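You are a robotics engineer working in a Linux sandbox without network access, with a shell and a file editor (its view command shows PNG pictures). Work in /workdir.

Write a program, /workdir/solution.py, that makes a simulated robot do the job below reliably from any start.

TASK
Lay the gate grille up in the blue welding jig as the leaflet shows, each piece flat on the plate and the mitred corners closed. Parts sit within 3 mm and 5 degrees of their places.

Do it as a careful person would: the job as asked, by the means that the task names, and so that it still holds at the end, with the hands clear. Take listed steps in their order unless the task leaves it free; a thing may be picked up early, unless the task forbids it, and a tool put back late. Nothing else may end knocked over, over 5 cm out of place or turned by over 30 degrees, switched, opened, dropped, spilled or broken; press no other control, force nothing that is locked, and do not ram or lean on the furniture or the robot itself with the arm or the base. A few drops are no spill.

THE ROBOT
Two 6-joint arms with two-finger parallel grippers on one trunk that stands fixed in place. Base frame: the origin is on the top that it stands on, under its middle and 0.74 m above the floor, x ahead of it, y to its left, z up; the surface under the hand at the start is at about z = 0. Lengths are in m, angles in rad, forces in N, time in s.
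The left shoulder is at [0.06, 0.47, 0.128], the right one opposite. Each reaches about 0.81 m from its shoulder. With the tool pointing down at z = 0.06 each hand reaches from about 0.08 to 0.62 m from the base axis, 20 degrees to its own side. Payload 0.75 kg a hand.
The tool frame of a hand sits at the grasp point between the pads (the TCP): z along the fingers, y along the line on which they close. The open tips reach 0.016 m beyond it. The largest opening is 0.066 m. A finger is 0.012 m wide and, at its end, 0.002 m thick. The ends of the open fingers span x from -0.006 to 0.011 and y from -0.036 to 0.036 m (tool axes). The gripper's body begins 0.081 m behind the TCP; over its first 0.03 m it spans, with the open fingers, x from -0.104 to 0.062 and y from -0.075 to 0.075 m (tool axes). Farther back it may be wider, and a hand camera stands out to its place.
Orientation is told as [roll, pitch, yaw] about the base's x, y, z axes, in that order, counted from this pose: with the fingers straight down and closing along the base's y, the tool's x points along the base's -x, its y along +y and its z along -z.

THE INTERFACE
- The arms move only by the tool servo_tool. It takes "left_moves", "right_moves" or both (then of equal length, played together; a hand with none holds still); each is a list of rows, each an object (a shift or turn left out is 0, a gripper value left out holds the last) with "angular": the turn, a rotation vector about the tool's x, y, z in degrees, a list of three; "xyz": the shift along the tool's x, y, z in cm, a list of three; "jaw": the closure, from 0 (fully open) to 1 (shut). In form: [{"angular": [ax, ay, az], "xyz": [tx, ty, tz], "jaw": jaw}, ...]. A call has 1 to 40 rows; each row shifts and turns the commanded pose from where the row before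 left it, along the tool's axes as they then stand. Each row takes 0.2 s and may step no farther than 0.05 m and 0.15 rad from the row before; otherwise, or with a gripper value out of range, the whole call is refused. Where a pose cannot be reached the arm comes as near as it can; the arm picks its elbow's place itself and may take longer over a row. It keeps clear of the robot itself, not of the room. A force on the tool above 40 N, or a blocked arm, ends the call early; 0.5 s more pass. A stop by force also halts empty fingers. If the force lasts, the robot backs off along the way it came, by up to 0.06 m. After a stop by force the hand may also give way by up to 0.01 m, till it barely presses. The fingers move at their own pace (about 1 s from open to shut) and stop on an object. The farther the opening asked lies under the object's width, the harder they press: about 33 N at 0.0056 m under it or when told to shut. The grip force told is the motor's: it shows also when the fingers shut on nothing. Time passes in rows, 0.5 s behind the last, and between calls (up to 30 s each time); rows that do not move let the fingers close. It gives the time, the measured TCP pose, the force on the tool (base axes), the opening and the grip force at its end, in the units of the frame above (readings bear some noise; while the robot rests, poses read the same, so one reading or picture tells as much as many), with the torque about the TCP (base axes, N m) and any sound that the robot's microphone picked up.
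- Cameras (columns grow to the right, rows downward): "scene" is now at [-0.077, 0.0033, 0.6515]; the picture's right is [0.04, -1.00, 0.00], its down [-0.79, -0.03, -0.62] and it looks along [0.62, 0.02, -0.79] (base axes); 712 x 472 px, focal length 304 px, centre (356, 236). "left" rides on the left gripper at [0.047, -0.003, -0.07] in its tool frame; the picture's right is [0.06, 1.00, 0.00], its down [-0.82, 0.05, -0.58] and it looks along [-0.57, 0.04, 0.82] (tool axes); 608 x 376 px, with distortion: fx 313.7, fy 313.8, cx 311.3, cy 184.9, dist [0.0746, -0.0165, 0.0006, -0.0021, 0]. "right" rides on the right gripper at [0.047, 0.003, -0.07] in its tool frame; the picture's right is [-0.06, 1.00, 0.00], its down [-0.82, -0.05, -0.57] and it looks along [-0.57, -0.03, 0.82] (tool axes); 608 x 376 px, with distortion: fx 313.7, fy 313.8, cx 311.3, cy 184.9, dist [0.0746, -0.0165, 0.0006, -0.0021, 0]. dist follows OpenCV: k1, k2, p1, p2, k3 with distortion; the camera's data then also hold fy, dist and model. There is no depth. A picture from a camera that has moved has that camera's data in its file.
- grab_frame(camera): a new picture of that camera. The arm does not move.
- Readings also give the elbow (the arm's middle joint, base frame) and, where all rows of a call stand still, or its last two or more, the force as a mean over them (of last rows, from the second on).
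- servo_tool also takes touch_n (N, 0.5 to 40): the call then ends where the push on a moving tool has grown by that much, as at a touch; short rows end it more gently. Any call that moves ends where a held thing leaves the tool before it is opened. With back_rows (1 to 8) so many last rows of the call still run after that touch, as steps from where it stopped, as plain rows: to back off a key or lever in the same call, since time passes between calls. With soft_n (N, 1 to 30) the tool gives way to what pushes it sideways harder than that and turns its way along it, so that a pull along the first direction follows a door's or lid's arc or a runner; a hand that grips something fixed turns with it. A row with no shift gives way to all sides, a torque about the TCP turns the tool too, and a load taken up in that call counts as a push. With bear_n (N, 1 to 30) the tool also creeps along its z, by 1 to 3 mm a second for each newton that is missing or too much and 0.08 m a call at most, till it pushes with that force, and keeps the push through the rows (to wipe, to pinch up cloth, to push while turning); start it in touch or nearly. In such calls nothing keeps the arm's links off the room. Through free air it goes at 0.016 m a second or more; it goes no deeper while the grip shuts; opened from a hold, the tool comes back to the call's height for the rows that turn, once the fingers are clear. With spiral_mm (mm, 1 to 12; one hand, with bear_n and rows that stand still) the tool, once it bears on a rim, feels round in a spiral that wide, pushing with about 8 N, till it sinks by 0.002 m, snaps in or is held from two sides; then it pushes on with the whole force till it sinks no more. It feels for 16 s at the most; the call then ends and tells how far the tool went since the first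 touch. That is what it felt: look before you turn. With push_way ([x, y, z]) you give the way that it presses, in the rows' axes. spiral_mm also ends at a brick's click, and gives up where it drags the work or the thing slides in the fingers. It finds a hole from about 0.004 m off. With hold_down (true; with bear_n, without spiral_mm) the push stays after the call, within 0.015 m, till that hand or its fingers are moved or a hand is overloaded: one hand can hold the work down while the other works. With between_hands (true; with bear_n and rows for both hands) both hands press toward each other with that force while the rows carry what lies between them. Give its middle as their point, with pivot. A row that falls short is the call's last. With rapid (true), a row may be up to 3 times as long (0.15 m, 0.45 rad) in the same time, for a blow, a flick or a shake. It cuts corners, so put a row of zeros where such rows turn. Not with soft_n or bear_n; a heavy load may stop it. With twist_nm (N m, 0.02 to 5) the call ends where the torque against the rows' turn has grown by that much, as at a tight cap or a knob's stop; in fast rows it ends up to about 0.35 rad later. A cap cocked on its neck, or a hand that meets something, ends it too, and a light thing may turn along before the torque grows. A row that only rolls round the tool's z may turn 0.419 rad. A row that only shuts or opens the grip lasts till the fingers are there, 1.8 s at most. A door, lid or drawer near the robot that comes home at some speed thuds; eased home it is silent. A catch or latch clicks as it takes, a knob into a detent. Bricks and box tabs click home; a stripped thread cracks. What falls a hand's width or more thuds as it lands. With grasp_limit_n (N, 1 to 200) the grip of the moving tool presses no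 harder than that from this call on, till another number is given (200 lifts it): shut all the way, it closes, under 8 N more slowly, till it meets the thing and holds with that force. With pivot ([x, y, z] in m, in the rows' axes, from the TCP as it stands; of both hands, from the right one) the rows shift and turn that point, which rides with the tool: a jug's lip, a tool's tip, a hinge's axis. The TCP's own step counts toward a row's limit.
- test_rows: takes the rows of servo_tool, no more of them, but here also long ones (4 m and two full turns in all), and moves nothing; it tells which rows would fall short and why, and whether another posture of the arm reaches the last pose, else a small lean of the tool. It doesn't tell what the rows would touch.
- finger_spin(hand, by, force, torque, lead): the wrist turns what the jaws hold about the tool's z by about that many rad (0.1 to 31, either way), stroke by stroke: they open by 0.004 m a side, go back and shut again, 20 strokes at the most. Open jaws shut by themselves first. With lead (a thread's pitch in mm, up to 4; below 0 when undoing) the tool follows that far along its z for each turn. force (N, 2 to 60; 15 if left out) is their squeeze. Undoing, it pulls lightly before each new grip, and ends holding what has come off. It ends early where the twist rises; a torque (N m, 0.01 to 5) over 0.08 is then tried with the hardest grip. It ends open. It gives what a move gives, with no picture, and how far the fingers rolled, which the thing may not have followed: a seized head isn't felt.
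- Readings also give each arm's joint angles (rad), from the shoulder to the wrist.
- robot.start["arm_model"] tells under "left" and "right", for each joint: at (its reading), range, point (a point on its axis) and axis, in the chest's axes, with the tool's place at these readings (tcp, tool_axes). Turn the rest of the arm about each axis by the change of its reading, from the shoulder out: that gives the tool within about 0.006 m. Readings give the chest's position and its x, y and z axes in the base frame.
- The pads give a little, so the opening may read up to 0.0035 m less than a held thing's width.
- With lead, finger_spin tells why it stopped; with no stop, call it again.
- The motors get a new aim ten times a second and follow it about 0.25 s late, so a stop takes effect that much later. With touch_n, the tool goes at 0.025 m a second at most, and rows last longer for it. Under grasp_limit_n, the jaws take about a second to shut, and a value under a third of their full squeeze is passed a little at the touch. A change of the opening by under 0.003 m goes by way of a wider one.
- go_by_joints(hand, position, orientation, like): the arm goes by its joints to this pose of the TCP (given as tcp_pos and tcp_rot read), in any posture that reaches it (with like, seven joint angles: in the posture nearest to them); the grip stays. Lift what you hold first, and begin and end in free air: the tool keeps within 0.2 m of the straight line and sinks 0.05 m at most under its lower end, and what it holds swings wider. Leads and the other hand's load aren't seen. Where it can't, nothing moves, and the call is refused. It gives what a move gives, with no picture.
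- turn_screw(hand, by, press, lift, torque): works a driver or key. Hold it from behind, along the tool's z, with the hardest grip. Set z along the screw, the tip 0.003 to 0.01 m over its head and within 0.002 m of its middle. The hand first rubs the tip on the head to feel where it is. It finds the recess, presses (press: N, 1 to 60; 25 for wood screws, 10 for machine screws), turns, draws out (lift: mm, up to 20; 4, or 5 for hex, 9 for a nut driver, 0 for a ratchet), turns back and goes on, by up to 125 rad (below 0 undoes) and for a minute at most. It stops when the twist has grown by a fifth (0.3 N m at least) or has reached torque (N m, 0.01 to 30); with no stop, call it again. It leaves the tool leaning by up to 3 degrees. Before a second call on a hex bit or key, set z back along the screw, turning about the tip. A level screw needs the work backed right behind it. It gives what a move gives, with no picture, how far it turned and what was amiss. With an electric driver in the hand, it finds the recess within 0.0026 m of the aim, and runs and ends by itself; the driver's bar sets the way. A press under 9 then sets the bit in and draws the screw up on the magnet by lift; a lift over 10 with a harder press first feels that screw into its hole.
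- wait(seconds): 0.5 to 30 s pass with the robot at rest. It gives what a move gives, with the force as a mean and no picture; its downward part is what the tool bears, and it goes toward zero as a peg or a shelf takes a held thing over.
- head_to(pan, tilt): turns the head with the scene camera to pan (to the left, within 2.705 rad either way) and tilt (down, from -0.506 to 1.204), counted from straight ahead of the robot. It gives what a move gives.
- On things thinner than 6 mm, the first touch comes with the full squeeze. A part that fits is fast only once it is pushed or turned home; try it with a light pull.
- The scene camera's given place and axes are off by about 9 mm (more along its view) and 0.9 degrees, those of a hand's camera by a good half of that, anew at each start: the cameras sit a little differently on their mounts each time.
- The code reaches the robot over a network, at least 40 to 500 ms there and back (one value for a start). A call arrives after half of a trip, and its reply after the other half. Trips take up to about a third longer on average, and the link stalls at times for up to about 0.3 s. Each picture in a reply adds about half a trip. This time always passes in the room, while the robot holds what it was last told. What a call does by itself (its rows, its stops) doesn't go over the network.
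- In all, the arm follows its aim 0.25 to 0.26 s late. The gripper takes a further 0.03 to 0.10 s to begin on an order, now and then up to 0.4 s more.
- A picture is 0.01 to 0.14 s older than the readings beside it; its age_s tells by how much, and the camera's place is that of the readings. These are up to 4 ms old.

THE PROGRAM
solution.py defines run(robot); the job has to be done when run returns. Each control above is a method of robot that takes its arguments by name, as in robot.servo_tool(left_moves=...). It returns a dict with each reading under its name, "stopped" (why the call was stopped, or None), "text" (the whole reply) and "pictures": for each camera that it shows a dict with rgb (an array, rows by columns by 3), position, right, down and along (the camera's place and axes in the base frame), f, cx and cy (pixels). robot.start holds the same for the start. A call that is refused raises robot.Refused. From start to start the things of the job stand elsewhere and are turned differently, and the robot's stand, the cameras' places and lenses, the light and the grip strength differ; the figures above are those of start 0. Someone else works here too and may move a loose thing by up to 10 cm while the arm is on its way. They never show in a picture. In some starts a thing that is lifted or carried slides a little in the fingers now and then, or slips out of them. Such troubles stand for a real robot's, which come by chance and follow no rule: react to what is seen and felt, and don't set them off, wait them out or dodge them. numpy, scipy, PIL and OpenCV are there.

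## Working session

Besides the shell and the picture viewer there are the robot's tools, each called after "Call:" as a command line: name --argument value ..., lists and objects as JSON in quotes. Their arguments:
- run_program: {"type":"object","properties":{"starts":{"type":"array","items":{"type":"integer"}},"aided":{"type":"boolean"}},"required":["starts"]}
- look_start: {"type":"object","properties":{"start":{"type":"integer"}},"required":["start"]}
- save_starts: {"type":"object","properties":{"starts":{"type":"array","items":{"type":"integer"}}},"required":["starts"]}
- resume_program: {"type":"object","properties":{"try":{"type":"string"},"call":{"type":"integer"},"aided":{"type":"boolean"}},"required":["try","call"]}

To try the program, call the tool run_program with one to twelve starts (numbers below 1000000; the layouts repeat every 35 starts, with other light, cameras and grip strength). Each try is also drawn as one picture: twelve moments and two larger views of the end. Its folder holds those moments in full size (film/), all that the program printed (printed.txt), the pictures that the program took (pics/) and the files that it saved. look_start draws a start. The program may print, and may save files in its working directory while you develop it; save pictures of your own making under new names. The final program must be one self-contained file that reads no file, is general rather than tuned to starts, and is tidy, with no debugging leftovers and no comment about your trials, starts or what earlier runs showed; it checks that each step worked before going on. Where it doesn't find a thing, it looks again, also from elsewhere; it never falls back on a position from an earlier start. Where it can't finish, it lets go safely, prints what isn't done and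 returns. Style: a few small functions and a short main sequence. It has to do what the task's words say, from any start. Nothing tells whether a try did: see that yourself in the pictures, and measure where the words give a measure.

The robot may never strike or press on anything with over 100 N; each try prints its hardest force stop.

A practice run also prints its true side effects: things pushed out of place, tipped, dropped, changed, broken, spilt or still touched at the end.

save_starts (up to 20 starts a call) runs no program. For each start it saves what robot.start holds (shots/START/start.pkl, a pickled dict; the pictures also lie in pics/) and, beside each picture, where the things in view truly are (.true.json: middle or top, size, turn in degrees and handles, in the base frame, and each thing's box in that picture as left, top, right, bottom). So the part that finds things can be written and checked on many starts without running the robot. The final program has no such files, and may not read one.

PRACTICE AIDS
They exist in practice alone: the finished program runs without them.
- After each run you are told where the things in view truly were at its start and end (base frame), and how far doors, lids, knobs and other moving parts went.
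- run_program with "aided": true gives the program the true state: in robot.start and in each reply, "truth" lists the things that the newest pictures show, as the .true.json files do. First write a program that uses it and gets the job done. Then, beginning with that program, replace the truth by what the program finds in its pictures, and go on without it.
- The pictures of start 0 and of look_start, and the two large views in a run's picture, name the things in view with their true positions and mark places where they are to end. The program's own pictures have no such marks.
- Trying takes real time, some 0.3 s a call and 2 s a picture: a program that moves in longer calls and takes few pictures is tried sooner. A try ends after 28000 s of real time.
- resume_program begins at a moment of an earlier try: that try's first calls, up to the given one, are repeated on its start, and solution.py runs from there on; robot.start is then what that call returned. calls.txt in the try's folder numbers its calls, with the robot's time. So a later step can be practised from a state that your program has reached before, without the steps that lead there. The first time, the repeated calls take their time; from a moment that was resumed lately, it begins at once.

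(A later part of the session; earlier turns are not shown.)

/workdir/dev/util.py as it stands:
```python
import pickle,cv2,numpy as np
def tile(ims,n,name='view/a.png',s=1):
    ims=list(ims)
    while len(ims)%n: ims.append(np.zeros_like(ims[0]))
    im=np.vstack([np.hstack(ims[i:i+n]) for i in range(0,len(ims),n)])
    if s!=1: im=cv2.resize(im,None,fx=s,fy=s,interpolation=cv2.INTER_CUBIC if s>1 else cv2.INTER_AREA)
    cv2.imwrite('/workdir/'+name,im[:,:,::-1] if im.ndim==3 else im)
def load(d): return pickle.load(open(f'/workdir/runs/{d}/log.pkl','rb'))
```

```bash
cd /workdir && cat src/d_arm.py src/e_motion.py
```

```text
# ---------------------------------------------------------------- the arms' geometry

SHOULDER = {"left": np.array([0.06, 0.47, 0.128]), "right": np.array([0.06, -0.47, 0.128])}
UPPER_ARM, FOREARM, HAND = 0.3058, 0.3, 0.2
DOWN = frame(turn=(0, np.pi, 0))
TIPS = frame((4.4 * MM, 0, 14.5 * MM))


def forward(side, joints):
    """The TCP's pose at these joint angles."""
    waist, shoulder, elbow, roll, pitch, spin = joints
    return (frame(SHOULDER[side], (0, 0, waist)) @ frame(turn=(0, shoulder, 0))
            @ frame((0, 0, UPPER_ARM), (0, elbow, 0)) @ level(z=FOREARM, yaw=roll)
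            @ frame(turn=(0, pitch, 0)) @ level(z=HAND, yaw=spin))


def inverse(side, tcp):
    """The joint angles for one or many poses of the TCP; out of reach, the elbow is straight."""
    tool_x, tool_y, tool_z, position = np.moveaxis(tcp[..., :3, :], -1, 0)
    x, y, z = np.moveaxis(position - HAND * tool_z - SHOULDER[side], -1, 0)
    bend = (x * x + y * y + z * z - UPPER_ARM ** 2 - FOREARM ** 2) / (2 * UPPER_ARM * FOREARM)
    waist, elbow = np.arctan2(y, x), np.arccos(np.clip(bend, -1, 1))
    shoulder = (np.arctan2(np.hypot(x, y), z)
                - np.arctan2(FOREARM * np.sin(elbow), UPPER_ARM + FOREARM * np.cos(elbow)))
    hinge = np.stack([-np.sin(waist), np.cos(waist), 0 * waist], -1)
    along, under = (np.stack([np.cos(waist) * np.sin(slope), np.sin(waist) * np.sin(slope), np.cos(slope)], -1)
                    for slope in (shoulder + elbow, shoulder + elbow + np.pi / 2))
    return np.stack([waist, shoulder, elbow,
                     np.arctan2(dot(hinge, tool_z), dot(under, tool_z)),
                     np.arccos(np.clip(dot(along, tool_z), -1, 1)),
                     np.arctan2(dot(along, tool_y), -dot(along, tool_x))], -1)


def read_tcp(reply, side):
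    turn = Rotation.from_euler("xyz", reply[side + "_tcp_rot"]).as_rotvec()
    return frame(reply[side + "_tcp_pos"], turn) @ DOWN


def read_camera(picture):
    axes = np.array([picture["right"], picture["down"], picture["along"]]).T
    return frame(picture["position"], Rotation.from_matrix(axes).as_rotvec())


class Calibration:
    """Where the fingertips truly are for a given reading, learnt from sightings of the jig."""

    SPREAD = np.r_[np.radians([1.2, 0.7, 0.7, 2.5, 2.5, 2.5]),
                   0.015, 0.015, 0.004, np.radians([0.4, 0.4, 0.1]),
                   [1.5 * MM] * 3, np.radians([0.4] * 3)]

    def __init__(self, side):
        self.side, self.errors, self.sightings = side, np.zeros(18), []

    def tips(self, joints, errors=None):
        offsets, base, hand = np.split(self.errors if errors is None else errors, 3)
        shoulder = frame(SHOULDER[self.side])
        return (shoulder @ twist(base) @ inv(shoulder) @ forward(self.side, joints + offsets)
                @ TIPS @ twist(hand))

    def joints(self, tips):
        offsets, base, hand = np.split(self.errors, 3)
        shoulder = frame(SHOULDER[self.side])
        tcp = shoulder @ inv(shoulder @ twist(base)) @ tips @ inv(TIPS @ twist(hand))
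        return inverse(self.side, tcp) - offsets

    def learn(self, joints, tips):
        self.sightings.append((joints, tips))
        noise = np.r_[[0.5 * MM] * 3, [0.003] * 3]

        def misfit(scaled):
            misses = [between(self.tips(q, scaled * self.SPREAD), seen) / noise
                      for q, seen in self.sightings]
            return np.r_[scaled, np.ravel(misses)]
        result = least_squares(misfit, self.errors / self.SPREAD, loss="soft_l1", f_scale=3, max_nfev=20)
        self.errors = result.x * self.SPREAD


# ---------------------------------------------------------------- moving an arm

OPEN = 0.066
LIMITS = np.array([(-2.6, -1.0, 0.36, -1.45, 0.4, -2.9), (2.6, 2.0, 2.8, 1.45, 2.1, 2.9)])


class Trouble(Exception):
    """A step did not work out."""


def to_polar(side, tips):
    """Bearing, radius, height, lean (two values) and spin of the hand, as seen from its shoulder."""
    x, y, _ = tips[:3, 3] - SHOULDER[side]
    local = level(yaw=-np.arctan2(y, x)) @ tips @ DOWN
    lean = np.array([-local[1, 2], local[0, 2], 0]) / np.sinc(np.arccos(min(local[2, 2], 1)) / np.pi)
    return np.array([np.arctan2(y, x), np.hypot(x, y), tips[2, 3], *lean[:2],
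                     heading(frame(turn=-lean) @ local)])


def from_polar(side, polar):
    bearing, radius, height, lean_x, lean_y, spin = polar
    return (level(*SHOULDER[side][:2], 0, bearing) @ frame((radius, 0, height), (lean_x, lean_y, 0))
            @ level(yaw=spin) @ DOWN)


def steps(start, end, sizes):
    count = int(np.ceil((abs(end - start) / sizes).max()))
    return [start + (end - start) * (i + 1) / count for i in range(count)]


def raised(pose, height):
    return level(z=height) @ pose


class Arm:
    """One arm, addressed by where its fingertips truly are."""

    def __init__(self, robot, side):
        self.robot, self.side, self.reply = robot, side, robot.start
        self.calibration, self.eye = Calibration(side), None
        self.aim, self.opening = read_tcp(self.reply, side), OPEN
        self.lead, self.sag = np.zeros(6), np.zeros(6)
        self.home = from_polar(side, (1.1 * np.sign(SHOULDER[side][1]), 0.28, 0.25, 0, 0, 0))

    @property
    def joints(self):
        return inverse(self.side, read_tcp(self.reply, self.side))

    @property
    def tips(self):
        return self.calibration.tips(self.joints)

    @property
    def gap(self):
        return self.reply[self.side + "_opening"]

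    def strain(self, tips):
        """How awkward one or many poses are for the arm: infinite where it cannot reach."""
        joints = self.calibration.joints(np.asarray(tips))
        spare = np.minimum(joints - LIMITS[0], LIMITS[1] - joints)
        cost = (np.maximum(1 - spare / 0.25, 0) ** 2).sum(-1) + 0.08 * abs(joints[..., 5])
        return np.where(spare.min(-1) > 0, cost, np.inf)

    def reaches(self, tips):
        return bool(np.isfinite(self.strain(tips)).all())

    def rows(self, aims):
        moves = [between(a, b) for a, b in zip([self.aim] + aims, aims)]
        return {self.side + "_moves": [
            {"xyz": (move[:3] * 100).tolist(), "angular": np.degrees(move[3:]).tolist(),
             "jaw": 1 - self.opening / OPEN} for move in moves]}

    def send(self, aims, **options):
        for first in range(0, len(aims), 40):
            batch = aims[first:first + 40]
            self.reply = self.robot.servo_tool(**self.rows(batch), **options)
            self.aim = batch[-1]
            if self.reply["stopped"] or "short by" in self.reply["text"]:
                self.aim, self.lead, self.sag = read_tcp(self.reply, self.side), np.zeros(6), np.zeros(6)
                raise Trouble(f"the {self.side} arm stopped: {self.reply['stopped'] or 'out of reach'}")

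    def follow(self, path, **options):
        """Goes through the poses, commanding each joint ahead by what friction and load hold back."""
        aims, last = [], self.joints
        for tips in path:
            joints = self.calibration.joints(tips)
            friction = np.array([2.5, 22 * norm(tips[:2, 3] - SHOULDER[self.side][:2]), 6, 3.5, 4, 3]) * MM
            self.lead, last = np.clip(self.lead + (joints - last) / 0.001, -1, 1), joints
            weight = np.array([0, -0.016 * np.sin(joints[1]), 0, 0, 0, 0])
            aim, before = forward(self.side, joints + weight + self.sag + self.lead * friction), ([self.aim] + aims)[-1]
            aims += [before @ twist(part) for part in steps(0, between(before, aim), [0.028] * 3 + [0.085] * 3)]
        self.send(aims + aims[-1:], **options)
        self.sag = np.clip(self.sag + 0.6 * (last - self.joints), -0.04, 0.04)

    def line(self, goal, pace=0.015, **options):
        start = self.tips
        self.follow([start @ twist(part) for part in steps(0, between(start, goal), [pace] * 3 + [0.07] * 3)],
                    **options)

    def settle(self, goal, points, aside, above, tries=6):
        """Moves there, and again until the points that ride with the hand are near enough.

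        Gives how far they still are to the side of their goal and above it.
        """
        for _ in range(tries):
            self.line(goal, 0.008)
            miss = apply(self.tips, points) - apply(goal, points)
            off, high = norm(miss[:, :2], axis=1).max(), miss[:, 2].mean()
            if off < aside and abs(high) < above:
                break
        return off, high

    def grip(self, opening):
        self.opening = opening
        self.send([self.aim] * 2)

    def routes(self, start, goal):
        """Ways to swing round the shoulder, from the most direct to ones drawn in and raised."""
        a, b = to_polar(self.side, start), to_polar(self.side, goal)
        for height, radius in itertools.product((0, 0.16), (None, 0.5, 0.42, 0.34, 0.27, 0.21)):
            corners = np.array([a, a, b, b])
            if radius:
                corners[1:3, 1] = np.clip(corners[1:3, 1], min(radius, 0.25), radius)
            corners[1:3, 2] = np.maximum(corners[1:3, 2], height)
            sizes = np.array([0.026 / max(corners[1:3, 1].max(), 0.33), 0.026, 0.026, 0.08, 0.08, 0.08])
            yield [from_polar(self.side, polar) for p, q in zip(corners, corners[1:])
                   for polar in steps(p, q, sizes)] or [goal]

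    def accepts(self, path):
        """Whether the robot itself sees no limit or self-collision along the path."""
        path = path[::-1][::len(path) // 39 + 1][::-1]
        aims = [forward(self.side, self.calibration.joints(tips)) for tips in path]
        return "every row is in reach" in self.robot.test_rows(**self.rows(aims))["text"]

    def picture(self):
        return self.robot.grab_frame(camera=self.side)["pictures"][self.side]

    def find_eye(self):
        """Finds from the fingers' outline how the camera truly sits on the hand."""
        picture, outline = self.picture(), finger_outline(self.gap)
        self.eye = View(picture, inv(read_tcp(self.reply, self.side) @ TIPS) @ read_camera(picture))
        pose, found = fit([self.eye], outline, np.eye(4), [0.006] * 3 + [0.01] * 3,
                          (60, 40, 25, 15, 8, 4, 2, 2), DARK)
        self.eye.pose = inv(pose) @ self.eye.pose
        self.eye.blank(outline, np.eye(4))
        return found > 0.7

    def view(self):
        view = View(self.picture(), self.tips @ self.eye.pose)
        view.blank(finger_outline(self.gap), self.tips)
        return view
```

```bash
cd /workdir && cat src/f_bench.py src/g_plan.py
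```

```text
# ---------------------------------------------------------------- the workbench

class Part:
    def __init__(self, piece, pose):
        self.piece, self.pose, self.place, self.tries = piece, pose, None, 0


class Bench:
    """What is known to lie where, and the two arms that work among it."""

    def __init__(self, robot):
        self.robot, self.arms = robot, [Arm(robot, side) for side in SHOULDER]
        self.jig, self.boards, self.furniture, self.parts = None, [], [], []
        self.head_error = np.eye(4)

    def pieces(self, without=None):
        return [(part.piece, part.pose) for part in self.parts if part is not without]

    def fixtures(self):
        return self.furniture + [(JIG, self.jig)] + [(BOARD, pose) for pose in self.boards]

    def room(self, poses, points, without=None):
        """The least clearance, over these poses, of points that ride with them."""
        world = np.vstack([apply(pose, points[:, :3]) for pose in poses])
        gaps = distance_to(world, self.fixtures() + self.pieces(without)).reshape(len(poses), -1)
        return (gaps - points[:, 3]).min()

    def route(self, arm, start, goal, points, without=None):
        return next((path for path in arm.routes(start, goal)
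                     if arm.reaches(path) and self.room(path, points, without) > 0), None)

    def travel(self, arm, goal):
        """Takes an empty hand through free air; tells whether there was a way."""
        self.park(arm)
        path = self.route(arm, arm.tips, goal, hand_points(OPEN))
        if not path or not arm.accepts(path):
            return False
        arm.follow(path)
        return True

    def park(self, working=None):
        for arm in self.arms:
            if arm is not working and apart(arm.tips, arm.home) > 0.05:
                path = self.furniture and self.route(arm, arm.tips, arm.home, hand_points(OPEN))
                arm.follow(path or list(arm.routes(arm.tips, arm.home))[-2])

    def overview(self, pan=0.0):
        self.park()
        self.robot.head_to(pan=pan, tilt=1.0)
        picture = self.robot.grab_frame(camera="scene")["pictures"]["scene"]
        return View(picture, read_camera(picture) @ self.head_error)


def viewpoints(arm, points, distance, earlier):
    """Poses from which the hand's camera sees the points, unlike the earlier views, best first."""
    middle, now = points.mean(0), to_polar(arm.side, arm.tips)
    focus = apply(arm.eye.pose, distance * unit(np.array([0, -0.2, 1])))
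    bearing = to_polar(arm.side, frame(middle) @ DOWN)[0]
    choices = []
    for spin, lean in itertools.product(np.arange(-2.8, 2.9, 0.35), (0, -0.25, 0.25, -0.5)):
        tips = level(*middle, bearing + spin) @ frame(turn=(0, lean, 0)) @ DOWN @ frame(-focus)
        sight = unit(middle - apply(tips, arm.eye.pose[:3, 3]))
        alike = max([sight @ unit(middle - view.pose[:3, 3]) for view in earlier] + [0.78])
        if arm.reaches(tips):
            seen = arm.eye.sees(apply(inv(tips), middle + 1.15 * (points - middle))).mean()
            choices.append((15 * alike - 8 * seen + abs(lean) + 0.15 * abs(spin - now[5]) + 0.1 * abs(spin), tips))
    return [tips for _, tips in sorted(choices, key=lambda choice: choice[0])]


def look_at(bench, arm, points, distance, earlier=()):
    for tips in viewpoints(arm, points, distance, earlier):
        if bench.room([tips], hand_points(OPEN)) > 0.02 and bench.travel(arm, tips):
            return arm.view()
    raise Trouble("no place to look from")


def survey(bench):
    """Finds the jig, the boards and the leaflet, and levels the scene camera on the jig."""
    for pan in (0, 0.3, -0.3):
        view = bench.overview(pan)
        for guess in find_flat(view, JIG_PLATE, BLUE):
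            pose, found = fit([view], JIG, guess, [0.02, 0.02, 0.008, 0.01, 0.01, 0.1], (2, 1.5, 1, 1))
            if found > 0.4:
                bench.jig = level(*pose[:2, 3], 0, heading(pose))
                bench.head_error = inv(view.pose) @ bench.jig @ inv(pose) @ view.pose
                view.pose = view.pose @ bench.head_error
                bench.boards, leaflet = find_flat(view, BOARD, BRIGHT, 2), find_leaflet(view)
                bench.furniture = [(ROOM, level(leaflet[0, 3])), (LEAFLET, leaflet), (POLE, level())]
                bench.furniture += [(ARM_BASE, level(*point[:2])) for point in SHOULDER.values()]
                return
    raise Trouble("the jig is not to be seen")


def calibrate(bench, arm):
    """Learns the arm's errors by looking at the jig from several sides."""
    known_eye, views = arm.find_eye(), []
    way = (SHOULDER[arm.side] - bench.jig[:3, 3]) * (1, 1, 0)
    middle = bench.jig[:3, 3] + unit(way) * max(norm(way) - 0.69, 0)
    for distance, shift in ((0.26, 0.02), (0.2, 0.04), (0.17, 0.06), (0.19, 0), (0.24, 0.03), (0.2, 0.02)):
        views.append(look_at(bench, arm, middle[None] + shift * unit(way), distance, views))
        if not known_eye:
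            known_eye = arm.find_eye()
            continue
        pose, found = sight_jig(views[-1], bench.jig, rough=True)
        if found > 0.4:
            arm.calibration.learn(arm.joints, bench.jig @ inv(pose) @ arm.tips)
        if len(arm.calibration.sightings) == 4:
            return
    if len(arm.calibration.sightings) < 2:
        raise Trouble(f"the {arm.side} hand's camera does not make out the jig")


def missing(bench, pieces=LEAFLET_ORDER):
    return [piece for piece in pieces
            if sum(part.piece is piece for part in bench.parts) < len(piece.places)]


def over(shape, pose, points, margin=0.0):
    """Which points lie above a flat thing, or within the margin of it."""
    return (abs(apply(inv(pose), points)[..., :2]) < shape.corners.max(0)[:2] + margin).all(-1)


def anchor(bench, arm, view):
    """Ties a view of the jig to the jig, and lets the arm learn from it."""
    pose, found = sight_jig(view, bench.jig, others=bench.pieces())
    if found > 0.4:
        view.pose = bench.jig @ inv(pose) @ view.pose
        arm.calibration.learn(arm.joints, view.pose @ inv(arm.eye.pose))


def two_views(bench, piece, guess, arm=None):
    arm = arm or min(bench.arms, key=lambda arm: apart(frame(SHOULDER[arm.side]), guess))
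    views = []
    for _ in range(2):
        views.append(look_at(bench, arm, apply(guess, piece.points), 0.14 + 0.45 * piece.length, views))
        if over(JIG, bench.jig, guess[:3, 3]):
            anchor(bench, arm, views[-1])
    return views


def identify(bench, views, pieces, guess, reach):
    """Notes each of these pieces that the views show near the guess; gives the new parts."""
    floors = (PLATE, 0, 18, 24, 32) if over(JIG, bench.jig, guess[:3, 3], 0.02) else (0, BOARD_TOP)
    fits = [(piece, *locate(views, piece, guess, reach, np.array(floors) * MM, bench.pieces()))
            for piece in pieces]
    count = len(bench.parts)
    for piece, pose, found in sorted(fits, key=lambda result: -result[2]):
        if found > 0.5 and not overlaps(piece, pose, bench.pieces()):
            bench.parts.append(Part(piece, pose))
    bench.fits = fits
    return bench.parts[count:]


def take_stock(bench):
    """Finds the pieces whose whereabouts are not known."""
    solid, tried = (LONG_TUBE, SHORT_TUBE, BAR), []
    for pan in (0, 0.3, -0.3):
        if not missing(bench):
            return
        view = bench.overview(pan)
        for group, tint in (((DIAMOND,), None), ((RING,), None), (solid, None), (solid, BLUE)):
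            for shape, pose in [bench.furniture[1], (JIG_PLATE, bench.jig)] + bench.furniture[3:] + bench.pieces():
                view.blank(shape, pose, 2)
            misses = 0
            for piece, guess in candidates(view, missing(bench, group), tint, bench.furniture + bench.pieces()):
                if misses == 2 or not missing(bench, group):
                    break
                if not overlaps(piece, guess, bench.pieces() + [t for t in tried if t[0] is piece]):
                    if not identify(bench, two_views(bench, piece, guess), missing(bench, group), guess,
                                    0.02 if piece.hollow else 0.05):
                        misses += 1
                        tried.append((piece, guess))


# ---------------------------------------------------------------- choosing a move

RELAY = 3.0
TIP_OVER = np.radians(35)


def uprights(pose):
    """The quarter turn about a piece's length after which its z points up the most."""
    return max((frame(turn=(i * np.pi / 2, 0, 0)) for i in range(4)), key=lambda roll: (pose @ roll)[2, 2])


def grasps(part):
    """Ways to hold a part across from above, as poses of the fingertips on it, with their costs."""
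    piece, options = part.piece, []
    shifts = [s * MM for s in (0, 17, -17, 33, -33, 48, -48, 65, -65) if abs(s * MM) < piece.length / 2 - 0.018]
    for yaw, shift, pitch, (depth, cost) in itertools.product(
            (0, np.pi)[:1 + (piece.turns == 1)], shifts, (0, 0.2, -0.2, 0.4, -0.4, 0.6, -0.6),
            ((0.65 * piece.height, 0), (0.0085, 0.6), (0.0055, 2.5))):
        options.append((uprights(part.pose) @ frame((shift, 0, piece.height / 2 - depth), (0, pitch, 0))
                        @ level(yaw=yaw) @ DOWN, cost + 8 * pitch ** 2 + 800 * shift ** 2))
    return map(np.array, zip(*options))


def free_spots(bench, part):
    """Poses in which the part would lie flat and clear of everything, on the table or a board."""
    piece = part.piece
    spine = np.linspace(-1, 1, 9)[:, None] * ((piece.length - piece.width) / 2, 0, 0)
    yaws = np.arange(12) * np.pi / 6 if not piece.hollow else (0,) if piece is RING else np.arange(3) * np.pi / 6
    spots = np.array([level(x, y, piece.height / 2, heading(bench.jig) + yaw) for x in np.arange(0.1, 0.46, 0.02)
                      for y in np.arange(-0.4, 0.5, 0.03) for yaw in yaws if yaw < 2 * np.pi / piece.turns])
    points = spine @ spots[:, :3, :3].transpose(0, 2, 1) + spots[:, None, :3, 3]
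    girth = piece.width * (0.7 if piece.hollow else 0.5) + 0.01
    free = ~over(JIG, bench.jig, points, girth).any(1)
    for board in bench.boards:
        upon = over(BOARD, board, points[:, 1:-1], -girth).all(1)
        free &= upon | ~over(BOARD, board, points, girth).any(1)
        spots[upon, 2, 3] += BOARD_TOP * MM
        points[upon, :, 2] += BOARD_TOP * MM
    gaps = distance_to(points.reshape(-1, 3), bench.furniture[1:] + bench.pieces(part))
    return spots[free & (gaps.reshape(len(spots), -1).min(1) > min(girth, 0.039))]


def lifted(piece, pose):
    """The pose raised so far that the piece clears whatever lies about."""
    return raised(pose, max(0.052 - apply(pose, piece.corners)[:, 2].min(), 0.02))


def finger_room(bench, part, pose, grasp):
    """The play to leave between each open finger and the part, and the least room that results."""
    path = [frame(rise * (pose @ uprights(pose))[:3, 2]) @ pose @ grasp for rise in (0, 0.007, 0.03)]
    best = (0, -1)
    for play in (0.0058, 0.004, 0.0025):
        if play > best[1]:
            room = min(play, bench.room(path, hand_points(part.piece.width + 2 * play), part) + MM)
            best = max(best, (play, room), key=lambda option: option[1])
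    return best


def hold_cost(bench, arm, part, pose, grasp):
    """What it costs beyond the arm's strain to hold the part at this pose: infinite if it cannot."""
    tips, above = pose @ grasp, lifted(part.piece, pose) @ grasp
    room = finger_room(bench, part, pose, grasp)[1]
    if room < 0 or not arm.reaches([tips, above]):
        return np.inf
    if to_polar(arm.side, tips)[1] < 0.2 or norm(tips[:2, 3]) < 0.22:
        inward = frame(0.004 * unit((SHOULDER[arm.side] - tips[:3, 3]) * (1, 1, 0)))
        if not arm.accepts(list(arm.routes(arm.tips, above))[-2] + [tips, inward @ tips]):
            return np.inf
    return (max(4 - room / MM, 0) / 2) ** 2


def plan(bench, part, goals):
    """The first step of the cheapest way to one of the goals, straight or by way of a free spot.

    Gives the cost, the arm, the part's pose and its next pose, and the grasp that suits both.
    """
    piece, (holds, hold_costs) = part.piece, grasps(part)
    spots = free_spots(bench, part) @ inv(uprights(part.pose))
    poses = np.concatenate([[part.pose], goals, spots])[:, None] @ piece.symmetries
    costs = np.array([arm.strain(level(z=0.045) @ poses[:, None] @ holds[::3, None]).repeat(3, 1)
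                      for arm in bench.arms], np.float32)
    least, checked, ends = costs.min(3), set(), slice(1, 1 + len(goals))
    detours = norm(poses[:, 0, :2, 3] - part.pose[:2, 3], axis=1)
    for _ in range(400):
        start, finish = least[:, 0] + hold_costs, least[:, ends].min(1) + hold_costs
        onward = (least + finish[:, None]).min((0, 2)) + RELAY
        onward[ends], onward[0] = 0, np.inf
        totals = (least + start[:, None]).min((0, 2)) + onward + detours
        to = totals.argmin()
        if totals[to] == np.inf:
            break
        side, hold = np.unravel_index((least[:, to] + start).argmin(), start.shape)
        used = [(side, 0, hold), (side, to, hold)]
        if to > len(goals):
            other, later = np.unravel_index((least[:, to] + finish).argmin(), start.shape)
            used += [(other, 1 + least[other, ends, later].argmin(), later), (other, to, later)]
        used = [(*key, costs[key].argmin()) for key in used]
        if checked.issuperset(used):
            return totals[to], bench.arms[side], poses[0, used[0][3]], poses[to, used[1][3]], holds[hold]
        for key in set(used) - checked:
            costs[key] += hold_cost(bench, bench.arms[key[0]], part, poses[key[1], key[3]], holds[key[2]])
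            least[key[:3]] = costs[key[:3]].min()
            checked.add(key)
    return None


def goals_for(bench, part):
    """The free places of its kind; for a part on its side, poses from which it falls flat."""
    roll = uprights(part.pose)
    if abs(roll[2, 2]) < 0.5:
        return np.array([level(*spot[:2, 3]) @ resting(part.piece, level(yaw=heading(spot)) @ frame(
            turn=(way * (np.pi / 2 - TIP_OVER), 0, 0)) @ inv(roll), spot[2, 3] - part.piece.height / 2 + MM)
                         for spot in free_spots(bench, part)[::3] for way in (1, -1)])
    taken = [other.place for other in bench.parts if other.piece is part.piece]
    return np.array([bench.jig @ place for i, place in enumerate(part.piece.places) if i not in taken])
```

```bash
cd /workdir && cat src/h_work.py src/z_log.py dev/S.py dev/n.sh
```

```text
# ---------------------------------------------------------------- picking up and setting down

FINGERTIPS = np.array([(-0.03, 0, 0), (0.03, 0, 0)])


def misplacement(piece, pose, goal):
    """How far the piece lies to the side of a goal and off its height, at its worst corners."""
    nearest = min(goal @ piece.symmetries, key=lambda twin: norm(twin[:3, 0] - pose[:3, 0]))
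    miss = apply(pose, piece.corners) - apply(nearest, piece.corners)
    return apart(pose, goal) if piece is RING else norm(miss[:, :2], axis=1).max(), abs(miss[:, 2]).max()


def squared_up(part, tips, grasp):
    """The part's pose in the hand once the fingers have centred it and turned it to their faces."""
    slide = between(inv(grasp), inv(tips) @ part.pose)
    across = abs(grasp[:3, 1])
    return inv(grasp) @ twist(slide * np.r_[1 - across, across])


def refit_boards(bench, views):
    for i, board in enumerate(bench.boards):
        pose, found = fit(views, BOARD, board, [0.002, 0.002, 0.001, 1e-3, 1e-3, 0.004], (6, 4, 2), others=bench.pieces())
        if found > 0.3:
            bench.boards[i] = level(*pose[:2, 3], 0, heading(pose))


def last_look(bench, arm, part, grasp):
    """From just above the part, makes sure that it is still there and measures it once more."""
    above = raised(part.pose @ grasp, 0.05)
    if not any(bench.travel(arm, above @ frame((back, 0, 0))) for back in (0.025, 0)):
        raise Trouble(f"no way to the {part.piece.name}")
    view = arm.view()
    spread = abs(part.pose[:3, :3].T) @ (0.003, 0.003, 0.0005)
    hits = scan([view], part.piece, [level(*-part.pose[:2, 3]) @ part.pose], part.pose[:3, 3] + (0, 0, 0.01), 0.004, 0.0008)
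    guess = hits[0][1] if part.piece.hollow else part.pose
    pose, found = fit([view], part.piece, guess, np.r_[spread, [0.01] * 3], (3, 2) if part.piece.hollow else (8, 5, 3, 2),
                      others=bench.pieces(part))
    bench.last = (part.pose, pose, found)
    if found < 0.35:
        raise Trouble(f"the {part.piece.name} is not where it was")
    part.pose = pose


def take_hold(bench, arm, part, grasp):
    """Closes the fingers on the part; gives its pose in the hand."""
    play, _ = finger_room(bench, part, part.pose, grasp)
    goal, up = part.pose @ grasp, (part.pose @ uprights(part.pose))[:3, 2]
    arm.opening = min(part.piece.width + 2 * play, OPEN)
    arm.line(frame(0.032 * up) @ goal)
    arm.settle(frame(0.019 * up) @ goal, FINGERTIPS, play / 3, 0.003)
    off, high = arm.settle(goal, FINGERTIPS, 0.0012, 0.0015, tries=4)
    if high > 0.004:
        raise Trouble(f"the fingers do not get down beside the {part.piece.name}")
    arm.grip(0)
    if not -0.005 < arm.gap - part.piece.width < 0.002:
        raise Trouble(f"the fingers did not close on the {part.piece.name}")
    return squared_up(part, arm.tips, grasp)


def check_hold(arm, part, held):
    """The part's pose in the hand as the hand's camera shows it."""
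    if abs(arm.gap - part.piece.width) > 0.005:
        raise Trouble(f"the {part.piece.name} slipped out")
    arm.view()
    return held


def carry(bench, arm, part, held, goal):
    """Lifts the part and brings it above its goal."""
    piece = part.piece
    arm.line(lifted(piece, arm.tips @ held) @ inv(held), 0.008)
    held = check_hold(arm, part, held)
    load = np.c_[apply(held, piece.points), np.full(len(piece.points), 0.003)]
    path = bench.route(arm, lifted(piece, arm.tips @ held) @ inv(held), lifted(piece, goal) @ inv(held),
                       np.vstack([hand_points(piece.width), load]), part)
    if not path:
        raise Trouble(f"no way to carry the {piece.name}")
    arm.follow(path)
    return check_hold(arm, part, held)


def lower(bench, arm, part, held, goal):
    """Brings the part down onto its goal; a tube comes into the jig from a little outside."""
    piece, in_jig = part.piece, over(JIG, bench.jig, goal[:3, 3])
    ends = apply(held, np.array([(-0.5, 0, 0), (0.5, 0, 0)]) * piece.length)
    stages = [(0, 0.012, 0.003)]
    if in_jig:
        stages = [(0.003, 0.026, 0.0015), (0.0015, 0.015, 0.0015), (0.0012, 0.004, 0.002)] if piece.turns == 1 else [(0, 0.026, 0.0008), (0, 0.01, 0.0012)]
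    for outward, height, aside in stages:
        if height < (arm.tips @ held)[2, 3] - goal[2, 3]:
            arm.settle(raised(goal, height) @ frame((0, outward, 0)) @ inv(held), ends, aside, 0.003)
    off, high = arm.settle(raised(goal, 0.0005) @ inv(held), ends, 0.0007 if in_jig else 0.003, 0.0012)
    check_hold(arm, part, held)
    return high < 0.003


def let_go(arm, piece):
    """Opens the fingers a little, draws them up and off the piece, and opens them wide."""
    arm.grip(min(piece.width + 0.005, OPEN))
    arm.line(raised(arm.tips @ frame((0, 0, -0.015)), 0.005), 0.006)
    arm.line(raised(arm.tips, 0.035))
    arm.opening = OPEN


def review(bench, part, arm=None):
    """Finds anew where a part lies, and whether that is one of its places."""
    bench.parts.remove(part)
    piece = part.piece
    for seen in identify(bench, two_views(bench, piece, part.pose, arm), [piece], part.pose, 0.02):
        seen.tries = part.tries
        errors = [misplacement(piece, seen.pose, bench.jig @ place) for place in piece.places]
        aside, height = min(errors)
        if aside < (0.002 if piece.hollow or part.tries > 2 else 0.001) and height < 0.0035:
            seen.place = errors.index((aside, height))
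        return seen


def move(bench, part):
    """Brings a part one step nearer to a place in the jig."""
    goals = goals_for(bench, part)
    near = [twin for goal in goals for twin in goal @ part.piece.symmetries
            if norm(between(part.pose, twin) / ([0.006] * 3 + [0.15] * 3)) < 1]
    step = plan(bench, part, np.array(near[:1]) if near else goals)
    if not step:
        raise Trouble(f"no way to take the {part.piece.name}")
    _, arm, pose, goal, grasp = step
    if near:
        goal, part.tries = near[0] @ inv(part.pose) @ pose, part.tries + 1
    part.pose = pose
    last_look(bench, arm, part, grasp)
    sag = arm.sag
    try:
        held = take_hold(bench, arm, part, grasp)
        check_hold(arm, part, held)
        if near:
            arm.line(raised(arm.tips, 0.003))
        else:
            held = carry(bench, arm, part, held, goal)
        lower(bench, arm, part, held, goal)
        part.pose = goal
    finally:
        arm.sag = sag
        let_go(arm, part.piece)
    review(bench, part, arm)


def lay_up(bench, piece):
    for _ in range(5 * len(piece.places)):
        take_stock(bench)
        loose = [part for part in bench.parts if part.piece is piece and part.place is None]
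        if not loose:
            return
        try:
            move(bench, loose[-1])
        except Trouble as trouble:
            print(trouble)
            if loose[-1] in bench.parts:
                review(bench, loose[-1])


def run(robot):
    bench = Bench(robot)
    survey(bench)
    for arm in bench.arms:
        calibrate(bench, arm)
    for piece in LEAFLET_ORDER:
        lay_up(bench, piece)
    bench.park()


import pickle, time, traceback
np.set_printoptions(precision=1, suppress=True, linewidth=200)
U = np.r_[[1000] * 3, [57.3] * 3]
LOG, NOTES, STATE = [], [], dict(clock=0, truth=None, pics=0, calls=0)
def note(*a): NOTES.append('%6.1f c%d p%d ' % (STATE['clock'], STATE['calls'], STATE['pics']) + ' '.join(map(str, a)))
class Spy:
    def __init__(s, r): s._r = r; s.start = r.start; s.Refused = r.Refused
    def __getattr__(s, name):
        def call(**k):
            r = getattr(s._r, name)(**k); STATE['calls'] += 1
            STATE['clock'] = r.get('clock', STATE['clock'])
            if name == 'grab_frame':
                STATE['pics'] += 1; STATE['truth'] = r.get('truth')
                p = r['pictures'][k['camera']]; p['id'] = STATE['pics']
                LOG.append(('pic', p['id'], k['camera'], {a: (cv2.imencode('.png', b)[1] if a == 'rgb' else b) for a, b in p.items()}, r.get('truth')))
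            if r.get('stopped') or any(w in r.get('text', '') for w in ('short by', 'thud', 'sound', 'heard')):
                note('!!', name, r.get('stopped'), [l[:150] for l in r['text'].split('\n') if any(w in l for w in ('short by', 'thud', 'sound', 'heard'))][:2])
            return r
        return call
_vi = View.__init__
def _init(s, p, pose): _vi(s, p, pose); s.id = p.get('id'); s.gap = None
View.__init__ = _init
def pack(v): return (v.id, v.pose.copy(), v.gap)
def wrap(owner, name, after):
    old = owner[name] if isinstance(owner, dict) else getattr(owner, name)
    def new(*a, **k):
        t = time.process_time(); r = old(*a, **k); STATE['cpu'] = time.process_time() - t; after(r, *a, **k); return r
    owner.__setitem__(name, new) if isinstance(owner, dict) else setattr(owner, name, new)
def _view(v, arm): v.gap = (arm.gap, arm.tips); LOG.append(('view', pack(v)))
wrap(Arm, 'view', _view)
wrap(Bench, 'overview', lambda v, b, *a: LOG.append(('view', pack(v))))
wrap(Arm, 'follow', lambda r, a, path, **k: LOG.append(('follow', a.side, len(path), path[-1], a.tips, a.sag.copy(), a.lead.copy(), a.calibration.joints(path[-1]) - a.joints, a.reply[a.side + '_contact_force'], STATE['clock'])))
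_learn = Calibration.learn
def _l(c, q, t): LOG.append(('learn', c.side, q, t, c.tips(q), STATE['pics'])); _learn(c, q, t)
Calibration.learn = _l
wrap(Arm, 'find_eye', lambda r, a: note('eye', a.side, r))
def show(T): return '%s y%.1f t%.1f' % (T[:3, 3] * 1000, np.degrees(heading(T)), np.degrees(np.arccos(np.clip(T[2, 2], -1, 1))))
def _ident(r, bench, views, pieces, guess, reach):
    r = bench.fits
    LOG.append(('inspect', [k.name for k in pieces], guess, [pack(v) for v in views], [(k.name, T, f) for k, T, f in r], [(k.name, T) for k, T in bench.pieces()], reach))
    note('inspect', *['%s %.2f' % (k.name, f) for k, T, f in r], show(max(r, key=lambda a: a[2])[1]), 'cpu%.1f' % STATE['cpu'])
wrap(globals(), 'identify', _ident)
wrap(globals(), 'survey', lambda r, bench: (STATE.update(bench=bench), LOG.append(('bench', bench.jig, bench.boards, bench.furniture[1][1], bench.head_error))))
def truly(part):
    b = STATE['bench']; tr = STATE['truth'] or []
    for t in tr:
        if 'jig' in t['name']: STATE['jig'] = t
    P = [t for t in tr if all(w in t['name'] for w in part.piece.name.split()) and 'board' not in t['name']]
    if not P or 'jig' not in STATE: return lambda T: ''
    j = STATE['jig']; W = b.jig @ inv(level(*j['centre'][:2], 0, heading(b.jig) + np.arctan(np.tan(np.radians(j['yaw']) - heading(b.jig)))))
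    def f(T):
        t = min(P, key=lambda t: norm(apply(W, np.array(t['centre'])) - T[:3, 3]))
        return 'true-est %s tilt %s' % (T[:3, :3].T @ (apply(W, np.array(t['centre'])) - T[:3, 3]) * 1000, t['tilt'])
    return f
wrap(globals(), 'plan', lambda r, b, part, g: note('PLAN', part.piece.name, r and '%s %.1f %s -> %s grasp %s' % (r[1].side, r[0], show(r[2]), show(r[3]), (between(np.eye(4), r[4] @ DOWN) * U).round()), 'cpu%.1f' % STATE['cpu']))
_ll = last_look
def last_look(b, arm, part, g):
    b.last = None
    try: _ll(b, arm, part, g)
    finally:
        if b.last: note('look', between(*b.last[:2]) * U, '%.2f' % b.last[2], truly(part)(part.pose)); LOG.append(('look', part.piece.name, STATE['pics'], b.last))
wrap(globals(), 'take_hold', lambda r, b, arm, part, g: note('hold gap %.1f' % (arm.gap * 1000), between(inv(g), r) * U))
def _ch(r, arm, part, held): note('check', between(held, r) * U, truly(part)(arm.tips @ r)); LOG.append(('check', part.piece.name, STATE['pics'], held, r, arm.tips))
wrap(globals(), 'check_hold', _ch)
_se = Arm.settle
def _settle(arm, goal, *a, **k):
    c = STATE['calls']; r = _se(arm, goal, *a, **k); note('  settle z%.0f n%d' % (goal[2, 3] * 1000, STATE['calls'] - c), np.array(r) * 1000, 'F', np.array(arm.reply[arm.side + '_contact_force']).round()); return r
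Arm.settle = _settle
def _rv(r, b, part, arm=None):
    if r: note('review place', r.place, np.array(min(misplacement(r.piece, r.pose, b.jig @ p) for p in r.piece.places)) * 1000, 'jig', show(inv(b.jig) @ r.pose), truly(r)(r.pose))
wrap(globals(), 'review', _rv)
_ti = Trouble.__init__
Trouble.__init__ = lambda s, *a: (_ti(s, *a), note('TROUBLE', *a))[0]
def logged(main):
    def run(robot):
        try:
            main(Spy(robot))
        except Exception: NOTES.append(traceback.format_exc()); print(traceback.format_exc()[-500:])
        NOTES.append('cpu %.0f' % time.process_time())
        pickle.dump(LOG, open('log.pkl', 'wb')); open('notes.txt', 'w').write('\n'.join(NOTES) + '\n')
    return run
run = logged(run)
import glob,time,sys
from util import *
for _f in sorted(glob.glob('/workdir/src/[a-y]_*.py')): exec(compile(open(_f).read(),_f,'exec'))
np.set_printoptions(precision=1,suppress=True,linewidth=200)
KIND={'grille ring':RING,'grille diamond':DIAMOND,'grille bar':BAR,'long mitred tube':LONG_TUBE,'short mitred tube':SHORT_TUBE}
U=np.r_[[1000]*3,[57.3]*3]
_vi=View.__init__
def _init(s,p,pose): _vi(s,p,pose);s.rgb=p['rgb']
View.__init__=_init
def draw(view,things,s=2,crop=None,cols=((255,0,0),(0,255,0),(255,255,0),(0,255,255),(255,0,255))):
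    im=cv2.resize((view.rgb*(.6+.4*view.clear[...,None])).astype(np.uint8),None,fx=s,fy=s,interpolation=cv2.INTER_CUBIC)
    for k,(sh,T) in enumerate(things):
        P=apply(T,sh.points);P=P[(view.facing(sh,T)>0)&view.sees(P)]
        if sh is JIG: P=P[~hidden(P,view.pose[:3,3],[(sh,T)])]
        for q in view.project(P): cv2.circle(im,tuple((q*s+(s-1)/2).round().astype(int).tolist()),1 if s>1.4 else 0,cols[(LEAFLET_ORDER.index(sh) if sh in LEAFLET_ORDER else k)%len(cols)],-1)
    if crop is not None:
        c,w,h=crop;c=view.project(np.array(c))*s;im=cv2.getRectSubPix(im,(w,h),(float(np.clip(c[0],w/2,im.shape[1]-w/2).round())-.5,float(np.clip(c[1],h/2,im.shape[0]-h/2).round())-.5))
    return im
def text(im,t):
    cv2.putText(im,t,(3,14),0,.45,(0,0,0),3);cv2.putText(im,t,(3,14),0,.45,(255,255,255),1);return im
PIECE={k.name:k for k in LEAFLET_ORDER}
class Run:
    def __init__(s,d):
        s.L=load(d);s.pics={l[1]:l for l in s.L if l[0]=='pic'};s.packs={l[1][0]:l[1] for l in s.L if l[0]=='view'}
        b=[l for l in s.L if l[0]=='bench']
        if b: s.jig,s.boards,s.leaflet,s.head=b[0][1:5]
    def pic(s,i): p=dict(s.pics[i][3]);p['rgb']=cv2.imdecode(p['rgb'],1);return p
    def truth(s,i): return s.pics[i][4] or []
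    def view(s,pk):
        if isinstance(pk,int): pk=s.packs[pk]
        p=s.pic(pk[0]);v=View(p,pk[1]);v.id=pk[0]
        if pk[2]: v.blank(finger_outline(pk[2][0]),pk[2][1]);v.rgb=cv2.undistort(p['rgb'],v.lens,np.array(p['dist']));v.tips=pk[2][1]
        return v
    def get(s,t): return [l for l in s.L if l[0]==t]
def truth_frame(R,pairs):
    A=np.array([p[0] for p in pairs]);B=np.array([p[1] for p in pairs])
    o=least_squares(lambda x:(apply(level(x[0],x[1],0,x[2]),A)-B)[:,:2].ravel()*1000,np.zeros(3),loss='cauchy',f_scale=3);return level(o.x[0],o.x[1],0,o.x[2])
# usage: n.sh run from to [grep]
sed -n "$2,$3p" /workdir/runs/$1/notes.txt | grep -E "${4:-.}" | sed -E 's/cpu[0-9.]+//; s/ +/ /g; s/\[ /[/g; s/\. / /g; s/^ ?[0-9.]+ //' | cut -c1-170
```

```bash
cd /workdir && cat src/build.sh && cat src/a_geometry.py && cat dev/util.py dev/p1.py
```

```text
cd /workdir/src; if [ "$1" = final ]; then cat [a-y]_*.py > ../solution.py; else cat [a-y]_*.py z_log.py $1 > ../solution.py; fi; cd ..; python3 -B -c "import solution"
"""Lays the gate grille up in the welding jig.

Poses are 4 x 4 matrices in the base frame; lengths are in metres, angles in radians.
"""
import functools
import itertools

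import cv2
import numpy as np
from numpy.lib.stride_tricks import sliding_window_view
from numpy.linalg import inv, norm
from scipy.linalg import block_diag
from scipy.optimize import least_squares
from scipy.spatial import ConvexHull
from scipy.spatial.transform import Rotation

MM = 0.001


# ---------------------------------------------------------------- poses

def frame(shift=(0, 0, 0), turn=(0, 0, 0)):
    pose = np.eye(4)
    pose[:3, :3] = cv2.Rodrigues(np.array(turn, float))[0]
    pose[:3, 3] = shift
    return pose


def level(x=0.0, y=0.0, z=0.0, yaw=0.0):
    return frame((x, y, z), (0, 0, yaw))


def twist(six):
    return frame(six[:3], six[3:])


def between(a, b):
    """The shift and turn, in the axes of a, that lead from a to b."""
    step = inv(a) @ b
    return np.r_[step[:3, 3], Rotation.from_matrix(step[:3, :3]).as_rotvec()]


def apply(pose, points):
    return points @ pose[:3, :3].T + pose[:3, 3]


def heading(pose):
    return np.arctan2(pose[1, 0], pose[0, 0])


def apart(a, b):
    return norm(a[:2, 3] - b[:2, 3])


def dot(a, b):
    return (a * b).sum(-1)


def unit(vectors):
    return vectors / (norm(vectors, axis=-1, keepdims=True) + 1e-12)


# ---------------------------------------------------------------- shapes (drawn in mm)

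def box(xs, ys, zs):
    return np.array(list(itertools.product(xs, ys, zs)), float)


def prism(sides, levels, x=0.0, y=0.0, phase=0.0):
    """Corners of a regular prism whose levels are (radius, height)."""
    angles = phase + np.arange(sides) * 2 * np.pi / sides
    return np.array([(x + r * np.cos(a), y + r * np.sin(a), z) for r, z in levels for a in angles])


def sharp_edges(corners, bore=False):
    """(start, end, normal, normal) for each edge of a convex solid, or of an upright bore."""
    hull = ConvexHull(corners)
    normals = hull.equations[:, :3] * ((-1, -1, 1) if bore else 1)
    for face, (triangle, neighbours) in enumerate(zip(hull.simplices, hull.neighbors)):
        for opposite, other in enumerate(neighbours):
            if other > face and normals[face] @ normals[other] < 0.95:
                yield *corners[np.delete(triangle, opposite)], normals[face], normals[other]


class Shape:
    """Convex solids, with points along the edges that a camera can see of them."""

    def __init__(self, solids, edges=None, spacing=5.0):
        self.solids = [solid * MM for solid in solids]
        self.corners = np.vstack(self.solids)
        self.hulls = [np.unique(ConvexHull(s).equations.round(6), axis=0) for s in self.solids]
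        rows = []
        for a, b, first, second in edges or [e for s in solids for e in sharp_edges(s)]:
            count = round(min(norm(b - a), np.sqrt(25 * norm(b - a))) / spacing)
            rows += [(a + (b - a) * (i + 0.5) / count, unit(b - a), first, second)
                     for i in range(count)]
        rows = np.array(rows)
        self.points, self.tangents, self.faces = rows[:, 0] * MM, rows[:, 1], rows[:, 2:]
        self.zones = np.zeros(len(rows), int)


class Piece(Shape):
    """One kind of piece: x along it, y across it, z up, with its places in the jig."""

    def __init__(self, name, body, turns, places, bore=None):
        edges = list(sharp_edges(body)) + ([] if bore is None else list(sharp_edges(bore, True)))
        super().__init__([body], edges)
        self.name, self.hollow, self.turns = name, bore is not None, turns
        self.zones = 1 + np.sign(self.points[:, 0]).astype(int) * (abs(self.tangents[:, 0]) < 0.8)
        self.length, self.width, self.height = np.ptp(self.corners, axis=0)
        self.symmetries = np.array([level(yaw=2 * np.pi * i / turns) for i in range(turns)])
        self.places = [level(x * MM, y * MM, PLATE * MM + self.height / 2, np.radians(yaw))
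                       for x, y, yaw in places]


def mitred(half):
    return np.vstack([box((-half, half), (10,), (-10, 10)),
                      box((20 - half, half - 20), (-10,), (-10, 10))])


def jig_solids():
    yield box((-135, 135), (-95, 95), (0, PLATE))
    profile = [(0, PLATE), (0, 20.5), (2.7, 24), (12, 24), (12, PLATE)]
    for j in (1, -1):
        yield prism(4, [(23.1, PLATE), (23.1, PLATE + 3.8), (20, PLATE + 6)], 0, 27.6 * j)
        for i in (1, -1):
            yield prism(24, [(24.1, PLATE), (24.1, PLATE + 3.8), (22.6, PLATE + 6)],
                        72.2 * i, 27.6 * j)
            yield np.array([(i * (121 + d), j * 53.5 + e, z) for d, z in profile for e in (-11, 11)])
            yield np.array([(i * 95.7 + e, j * (76.6 + d), z) for d, z in profile for e in (-11, 11)])


def finger_outline(opening):
    """The flat outline that both fingers show to the hand's camera, counted from their tips."""
    outline = np.array([(13.6, 20.8, -43.4), (11.1, 15.4, -31), (4.9, 1.8, 0), (4.9, 0, 0),
                        (-4.9, 0, 0), (-19.8, 4.1, -41), (-30.2, 7, -69.7), (-30, 30, -60)])
    to_camera = np.array([0.45, 0, -0.9])
    solids, edges = [], []
    for mirror in np.array([(1, 1, 1), (1, -1, 1)]):
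        corners = (outline + (0, opening / MM / 2, 0)) * mirror
        solids.append(corners)
        for a, b, out in ((1, 2, (0.1, 0, 0)), (3, 4, (0, -0.1, 0)), (4, 5, (0, -0.1, 0))):
            edges.append((corners[a], corners[b], mirror * out + to_camera, mirror * out - to_camera))
    return Shape(solids, edges, spacing=2.0)


@functools.cache
def hand_points(opening):
    """Points on the gripper, counted from its fingertips, each with the room that it needs."""
    points = []
    for rise, side, across in itertools.product((0, 4, 8, 13, 20, 28, 40, 60), (1, -1), (-1, 0, 1)):
        half = opening / MM / 2
        points += [(across * (5 + 0.365 * rise), side * (half + 0.1 * rise), -rise, 0),
                   (across * (5 + 0.2 * rise), side * (half + 1.8 + 0.44 * rise), -rise, 0)]
    body = np.vstack([box(np.linspace(-108, 58, 6), np.linspace(-75, 75, 6), (-95, -150)),
                      box((30, 65), (-22, 22), (-75,)), box((-50, 50), (-50, 50), (-200, -260))])
    return np.vstack([points, np.c_[body, np.full(len(body), 8)]]) * MM


PLATE, BOARD_TOP = 12, 15
JIG = Shape(list(jig_solids()))
JIG_PLATE = Shape([next(jig_solids())], spacing=2)
BOARD = Shape([box((-130, 130), (-107.5, 107.5), (0, BOARD_TOP))], spacing=2)
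LEAFLET = Shape([np.vstack([box((-93, 97), (-210, 210), (0,)), box((42,), (-210, 210), (274,))])],
                spacing=3)
ROOM = Shape([box((90, 500), (-2000, 2000), (-500, 2000)), box((-2000, 500), (-2000, 2000), (-500, 0))])
ARM_BASE = Shape([prism(8, [(115, 0), (115, 12)], phase=np.pi / 8), prism(12, [(62, 0), (62, 170)])])
POLE = Shape([prism(8, [(55, 0), (55, 30)]), prism(8, [(35, 0), (35, 700)])])
RING = Piece("ring", prism(24, [(27.1, -10), (27.1, 10)]), 24,
             [(72.2 * i, 27.6 * j, 0) for i in (1, -1) for j in (1, -1)],
             bore=prism(24, [(25.2, -10), (25.2, 10)]))
DIAMOND = Piece("diamond", box((-19, 19), (-19, 19), (-10, 10)), 4,
                [(0, 27.6, 45), (0, -27.6, 45)], bore=box((-17, 17), (-17, 17), (-10, 10)))
BAR = Piece("bar", box((-54.5, 54.5), (-8, 8), (-8, 8)), 2, [(36, 0, 90), (-36, 0, 90)])
LONG_TUBE = Piece("long tube", mitred(119), 1, [(0, 65, 0), (0, -65, 180)])
SHORT_TUBE = Piece("short tube", mitred(75), 1, [(109, 0, -90), (-109, 0, 90)])
LEAFLET_ORDER = (RING, DIAMOND, BAR, LONG_TUBE, SHORT_TUBE)
import pickle,cv2,numpy as np
def tile(ims,n,name='view/a.png',s=1):
    ims=list(ims)
    while len(ims)%n: ims.append(np.zeros_like(ims[0]))
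    im=np.vstack([np.hstack(ims[i:i+n]) for i in range(0,len(ims),n)])
    if s!=1: im=cv2.resize(im,None,fx=s,fy=s,interpolation=cv2.INTER_CUBIC if s>1 else cv2.INTER_AREA)
    cv2.imwrite('/workdir/'+name,im[:,:,::-1] if im.ndim==3 else im)
def load(d): return pickle.load(open(f'/workdir/runs/{d}/log.pkl','rb'))
from S import *
import json
class Fake:
    def __init__(s,st): s.start=st
def accepts(arm,path):
    T=path[-1]@inv(TIPS);sp=abs(to_polar(arm.side,T)[5]);r=norm((T[:3,3]-.048*T[:3,2]-SHOULDER[arm.side])[:2]);return r>np.interp(sp,[0,.8,2.3,3],[.135,.17,.17,.148])
Arm.accepts=accepts
def lie(k,t,B):
    T=level(*t['centre'],np.radians(t['yaw']));ti=np.radians(min(t['tilt'],180-t['tilt']))
    if ti>1:
        if k is not BAR: T=T@frame(turn=(np.pi/2,0,0))
        ti=abs(ti-np.pi/2)
    if t['centre'][2]>k.height/2+.002 and t['foot_top_z'][0]<.004:
        if not k.hollow: ti=np.arcsin((t['centre'][2]-k.height/2)/(k.length/2))
        O=[frame(T[:3,3])@frame(turn=ti*level(yaw=a+heading(T))[:3,0])@frame(-T[:3,3])@T for a in (np.arange(0,6.28,.2) if k.hollow else (1.57,-1.57))]
        T=max(O,key=lambda T:distance_to(apply(T,k.points),[(BOARD,b) for b in B]).min())
    return T
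def mk(n):
    st=pickle.load(open('../shots/%d/start.pkl'%n,'rb'));tr={}
    for f in glob.glob('../shots/%d/pics/*.true.json'%n):
        for t in json.load(open(f))['things']: tr[t['name'],tuple(t['centre'])]=t
    tr=list(tr.values())
    if not tr: return
    b=Bench(Fake(st));g=lambda t:level(*t['centre'][:2],0,np.radians(t['yaw']))
    b.jig=[g(t) for t in tr if 'jig' in t['name']][0];b.boards=[g(t) for t in tr if 'board' in t['name']];LF=[level(*t['centre'][:2]) for t in tr if 'leaf' in t['name']][0]
    b.furniture=[(ROOM,level(LF[0,3])),(LEAFLET,LF),(POLE,level())]+[(ARM_BASE,level(*p[:2])) for p in SHOULDER.values()]
    b.parts=[Part(KIND[t['name']],lie(KIND[t['name']],t,b.boards)) for t in tr if t['name'] in KIND];return b
if __name__=='__main__':
  for n in map(int,sys.argv[1:]):
    b=mk(n)
    if not b: continue
    out=[];t0=time.time()
    for k in LEAFLET_ORDER:
        for p in [p for p in b.parts if p.piece is k]:
            o=k.name[0]+':'
            for _ in range(4):
                G=goals_for(b,p);r=plan(b,p,G)
                if not r: o+='FAIL';break
                c,arm,a,z,g=r;pts=np.vstack([hand_points(k.width),np.c_[apply(inv(g),k.points),np.full(len(k.points),.008)]])
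                o+='%s%.0f'%(arm.side[0].upper(),c)+('' if b.route(arm,lifted(k,a)@g,lifted(k,z)@g,pts,p) else 'NOROUTE')
                p.pose=z
                if .5<abs(z[2,2])<.9: p.pose=level(*z[:2,3],z[2,3]-.005,heading(z));o+='~';continue
                d=[apart(z,b.jig@q) for q in k.places]
                if min(d)<1e-4: p.place=int(np.argmin(d));break
            out.append(o)
    print(n,'%.0fs'%(time.time()-t0),*out,flush=True)
```

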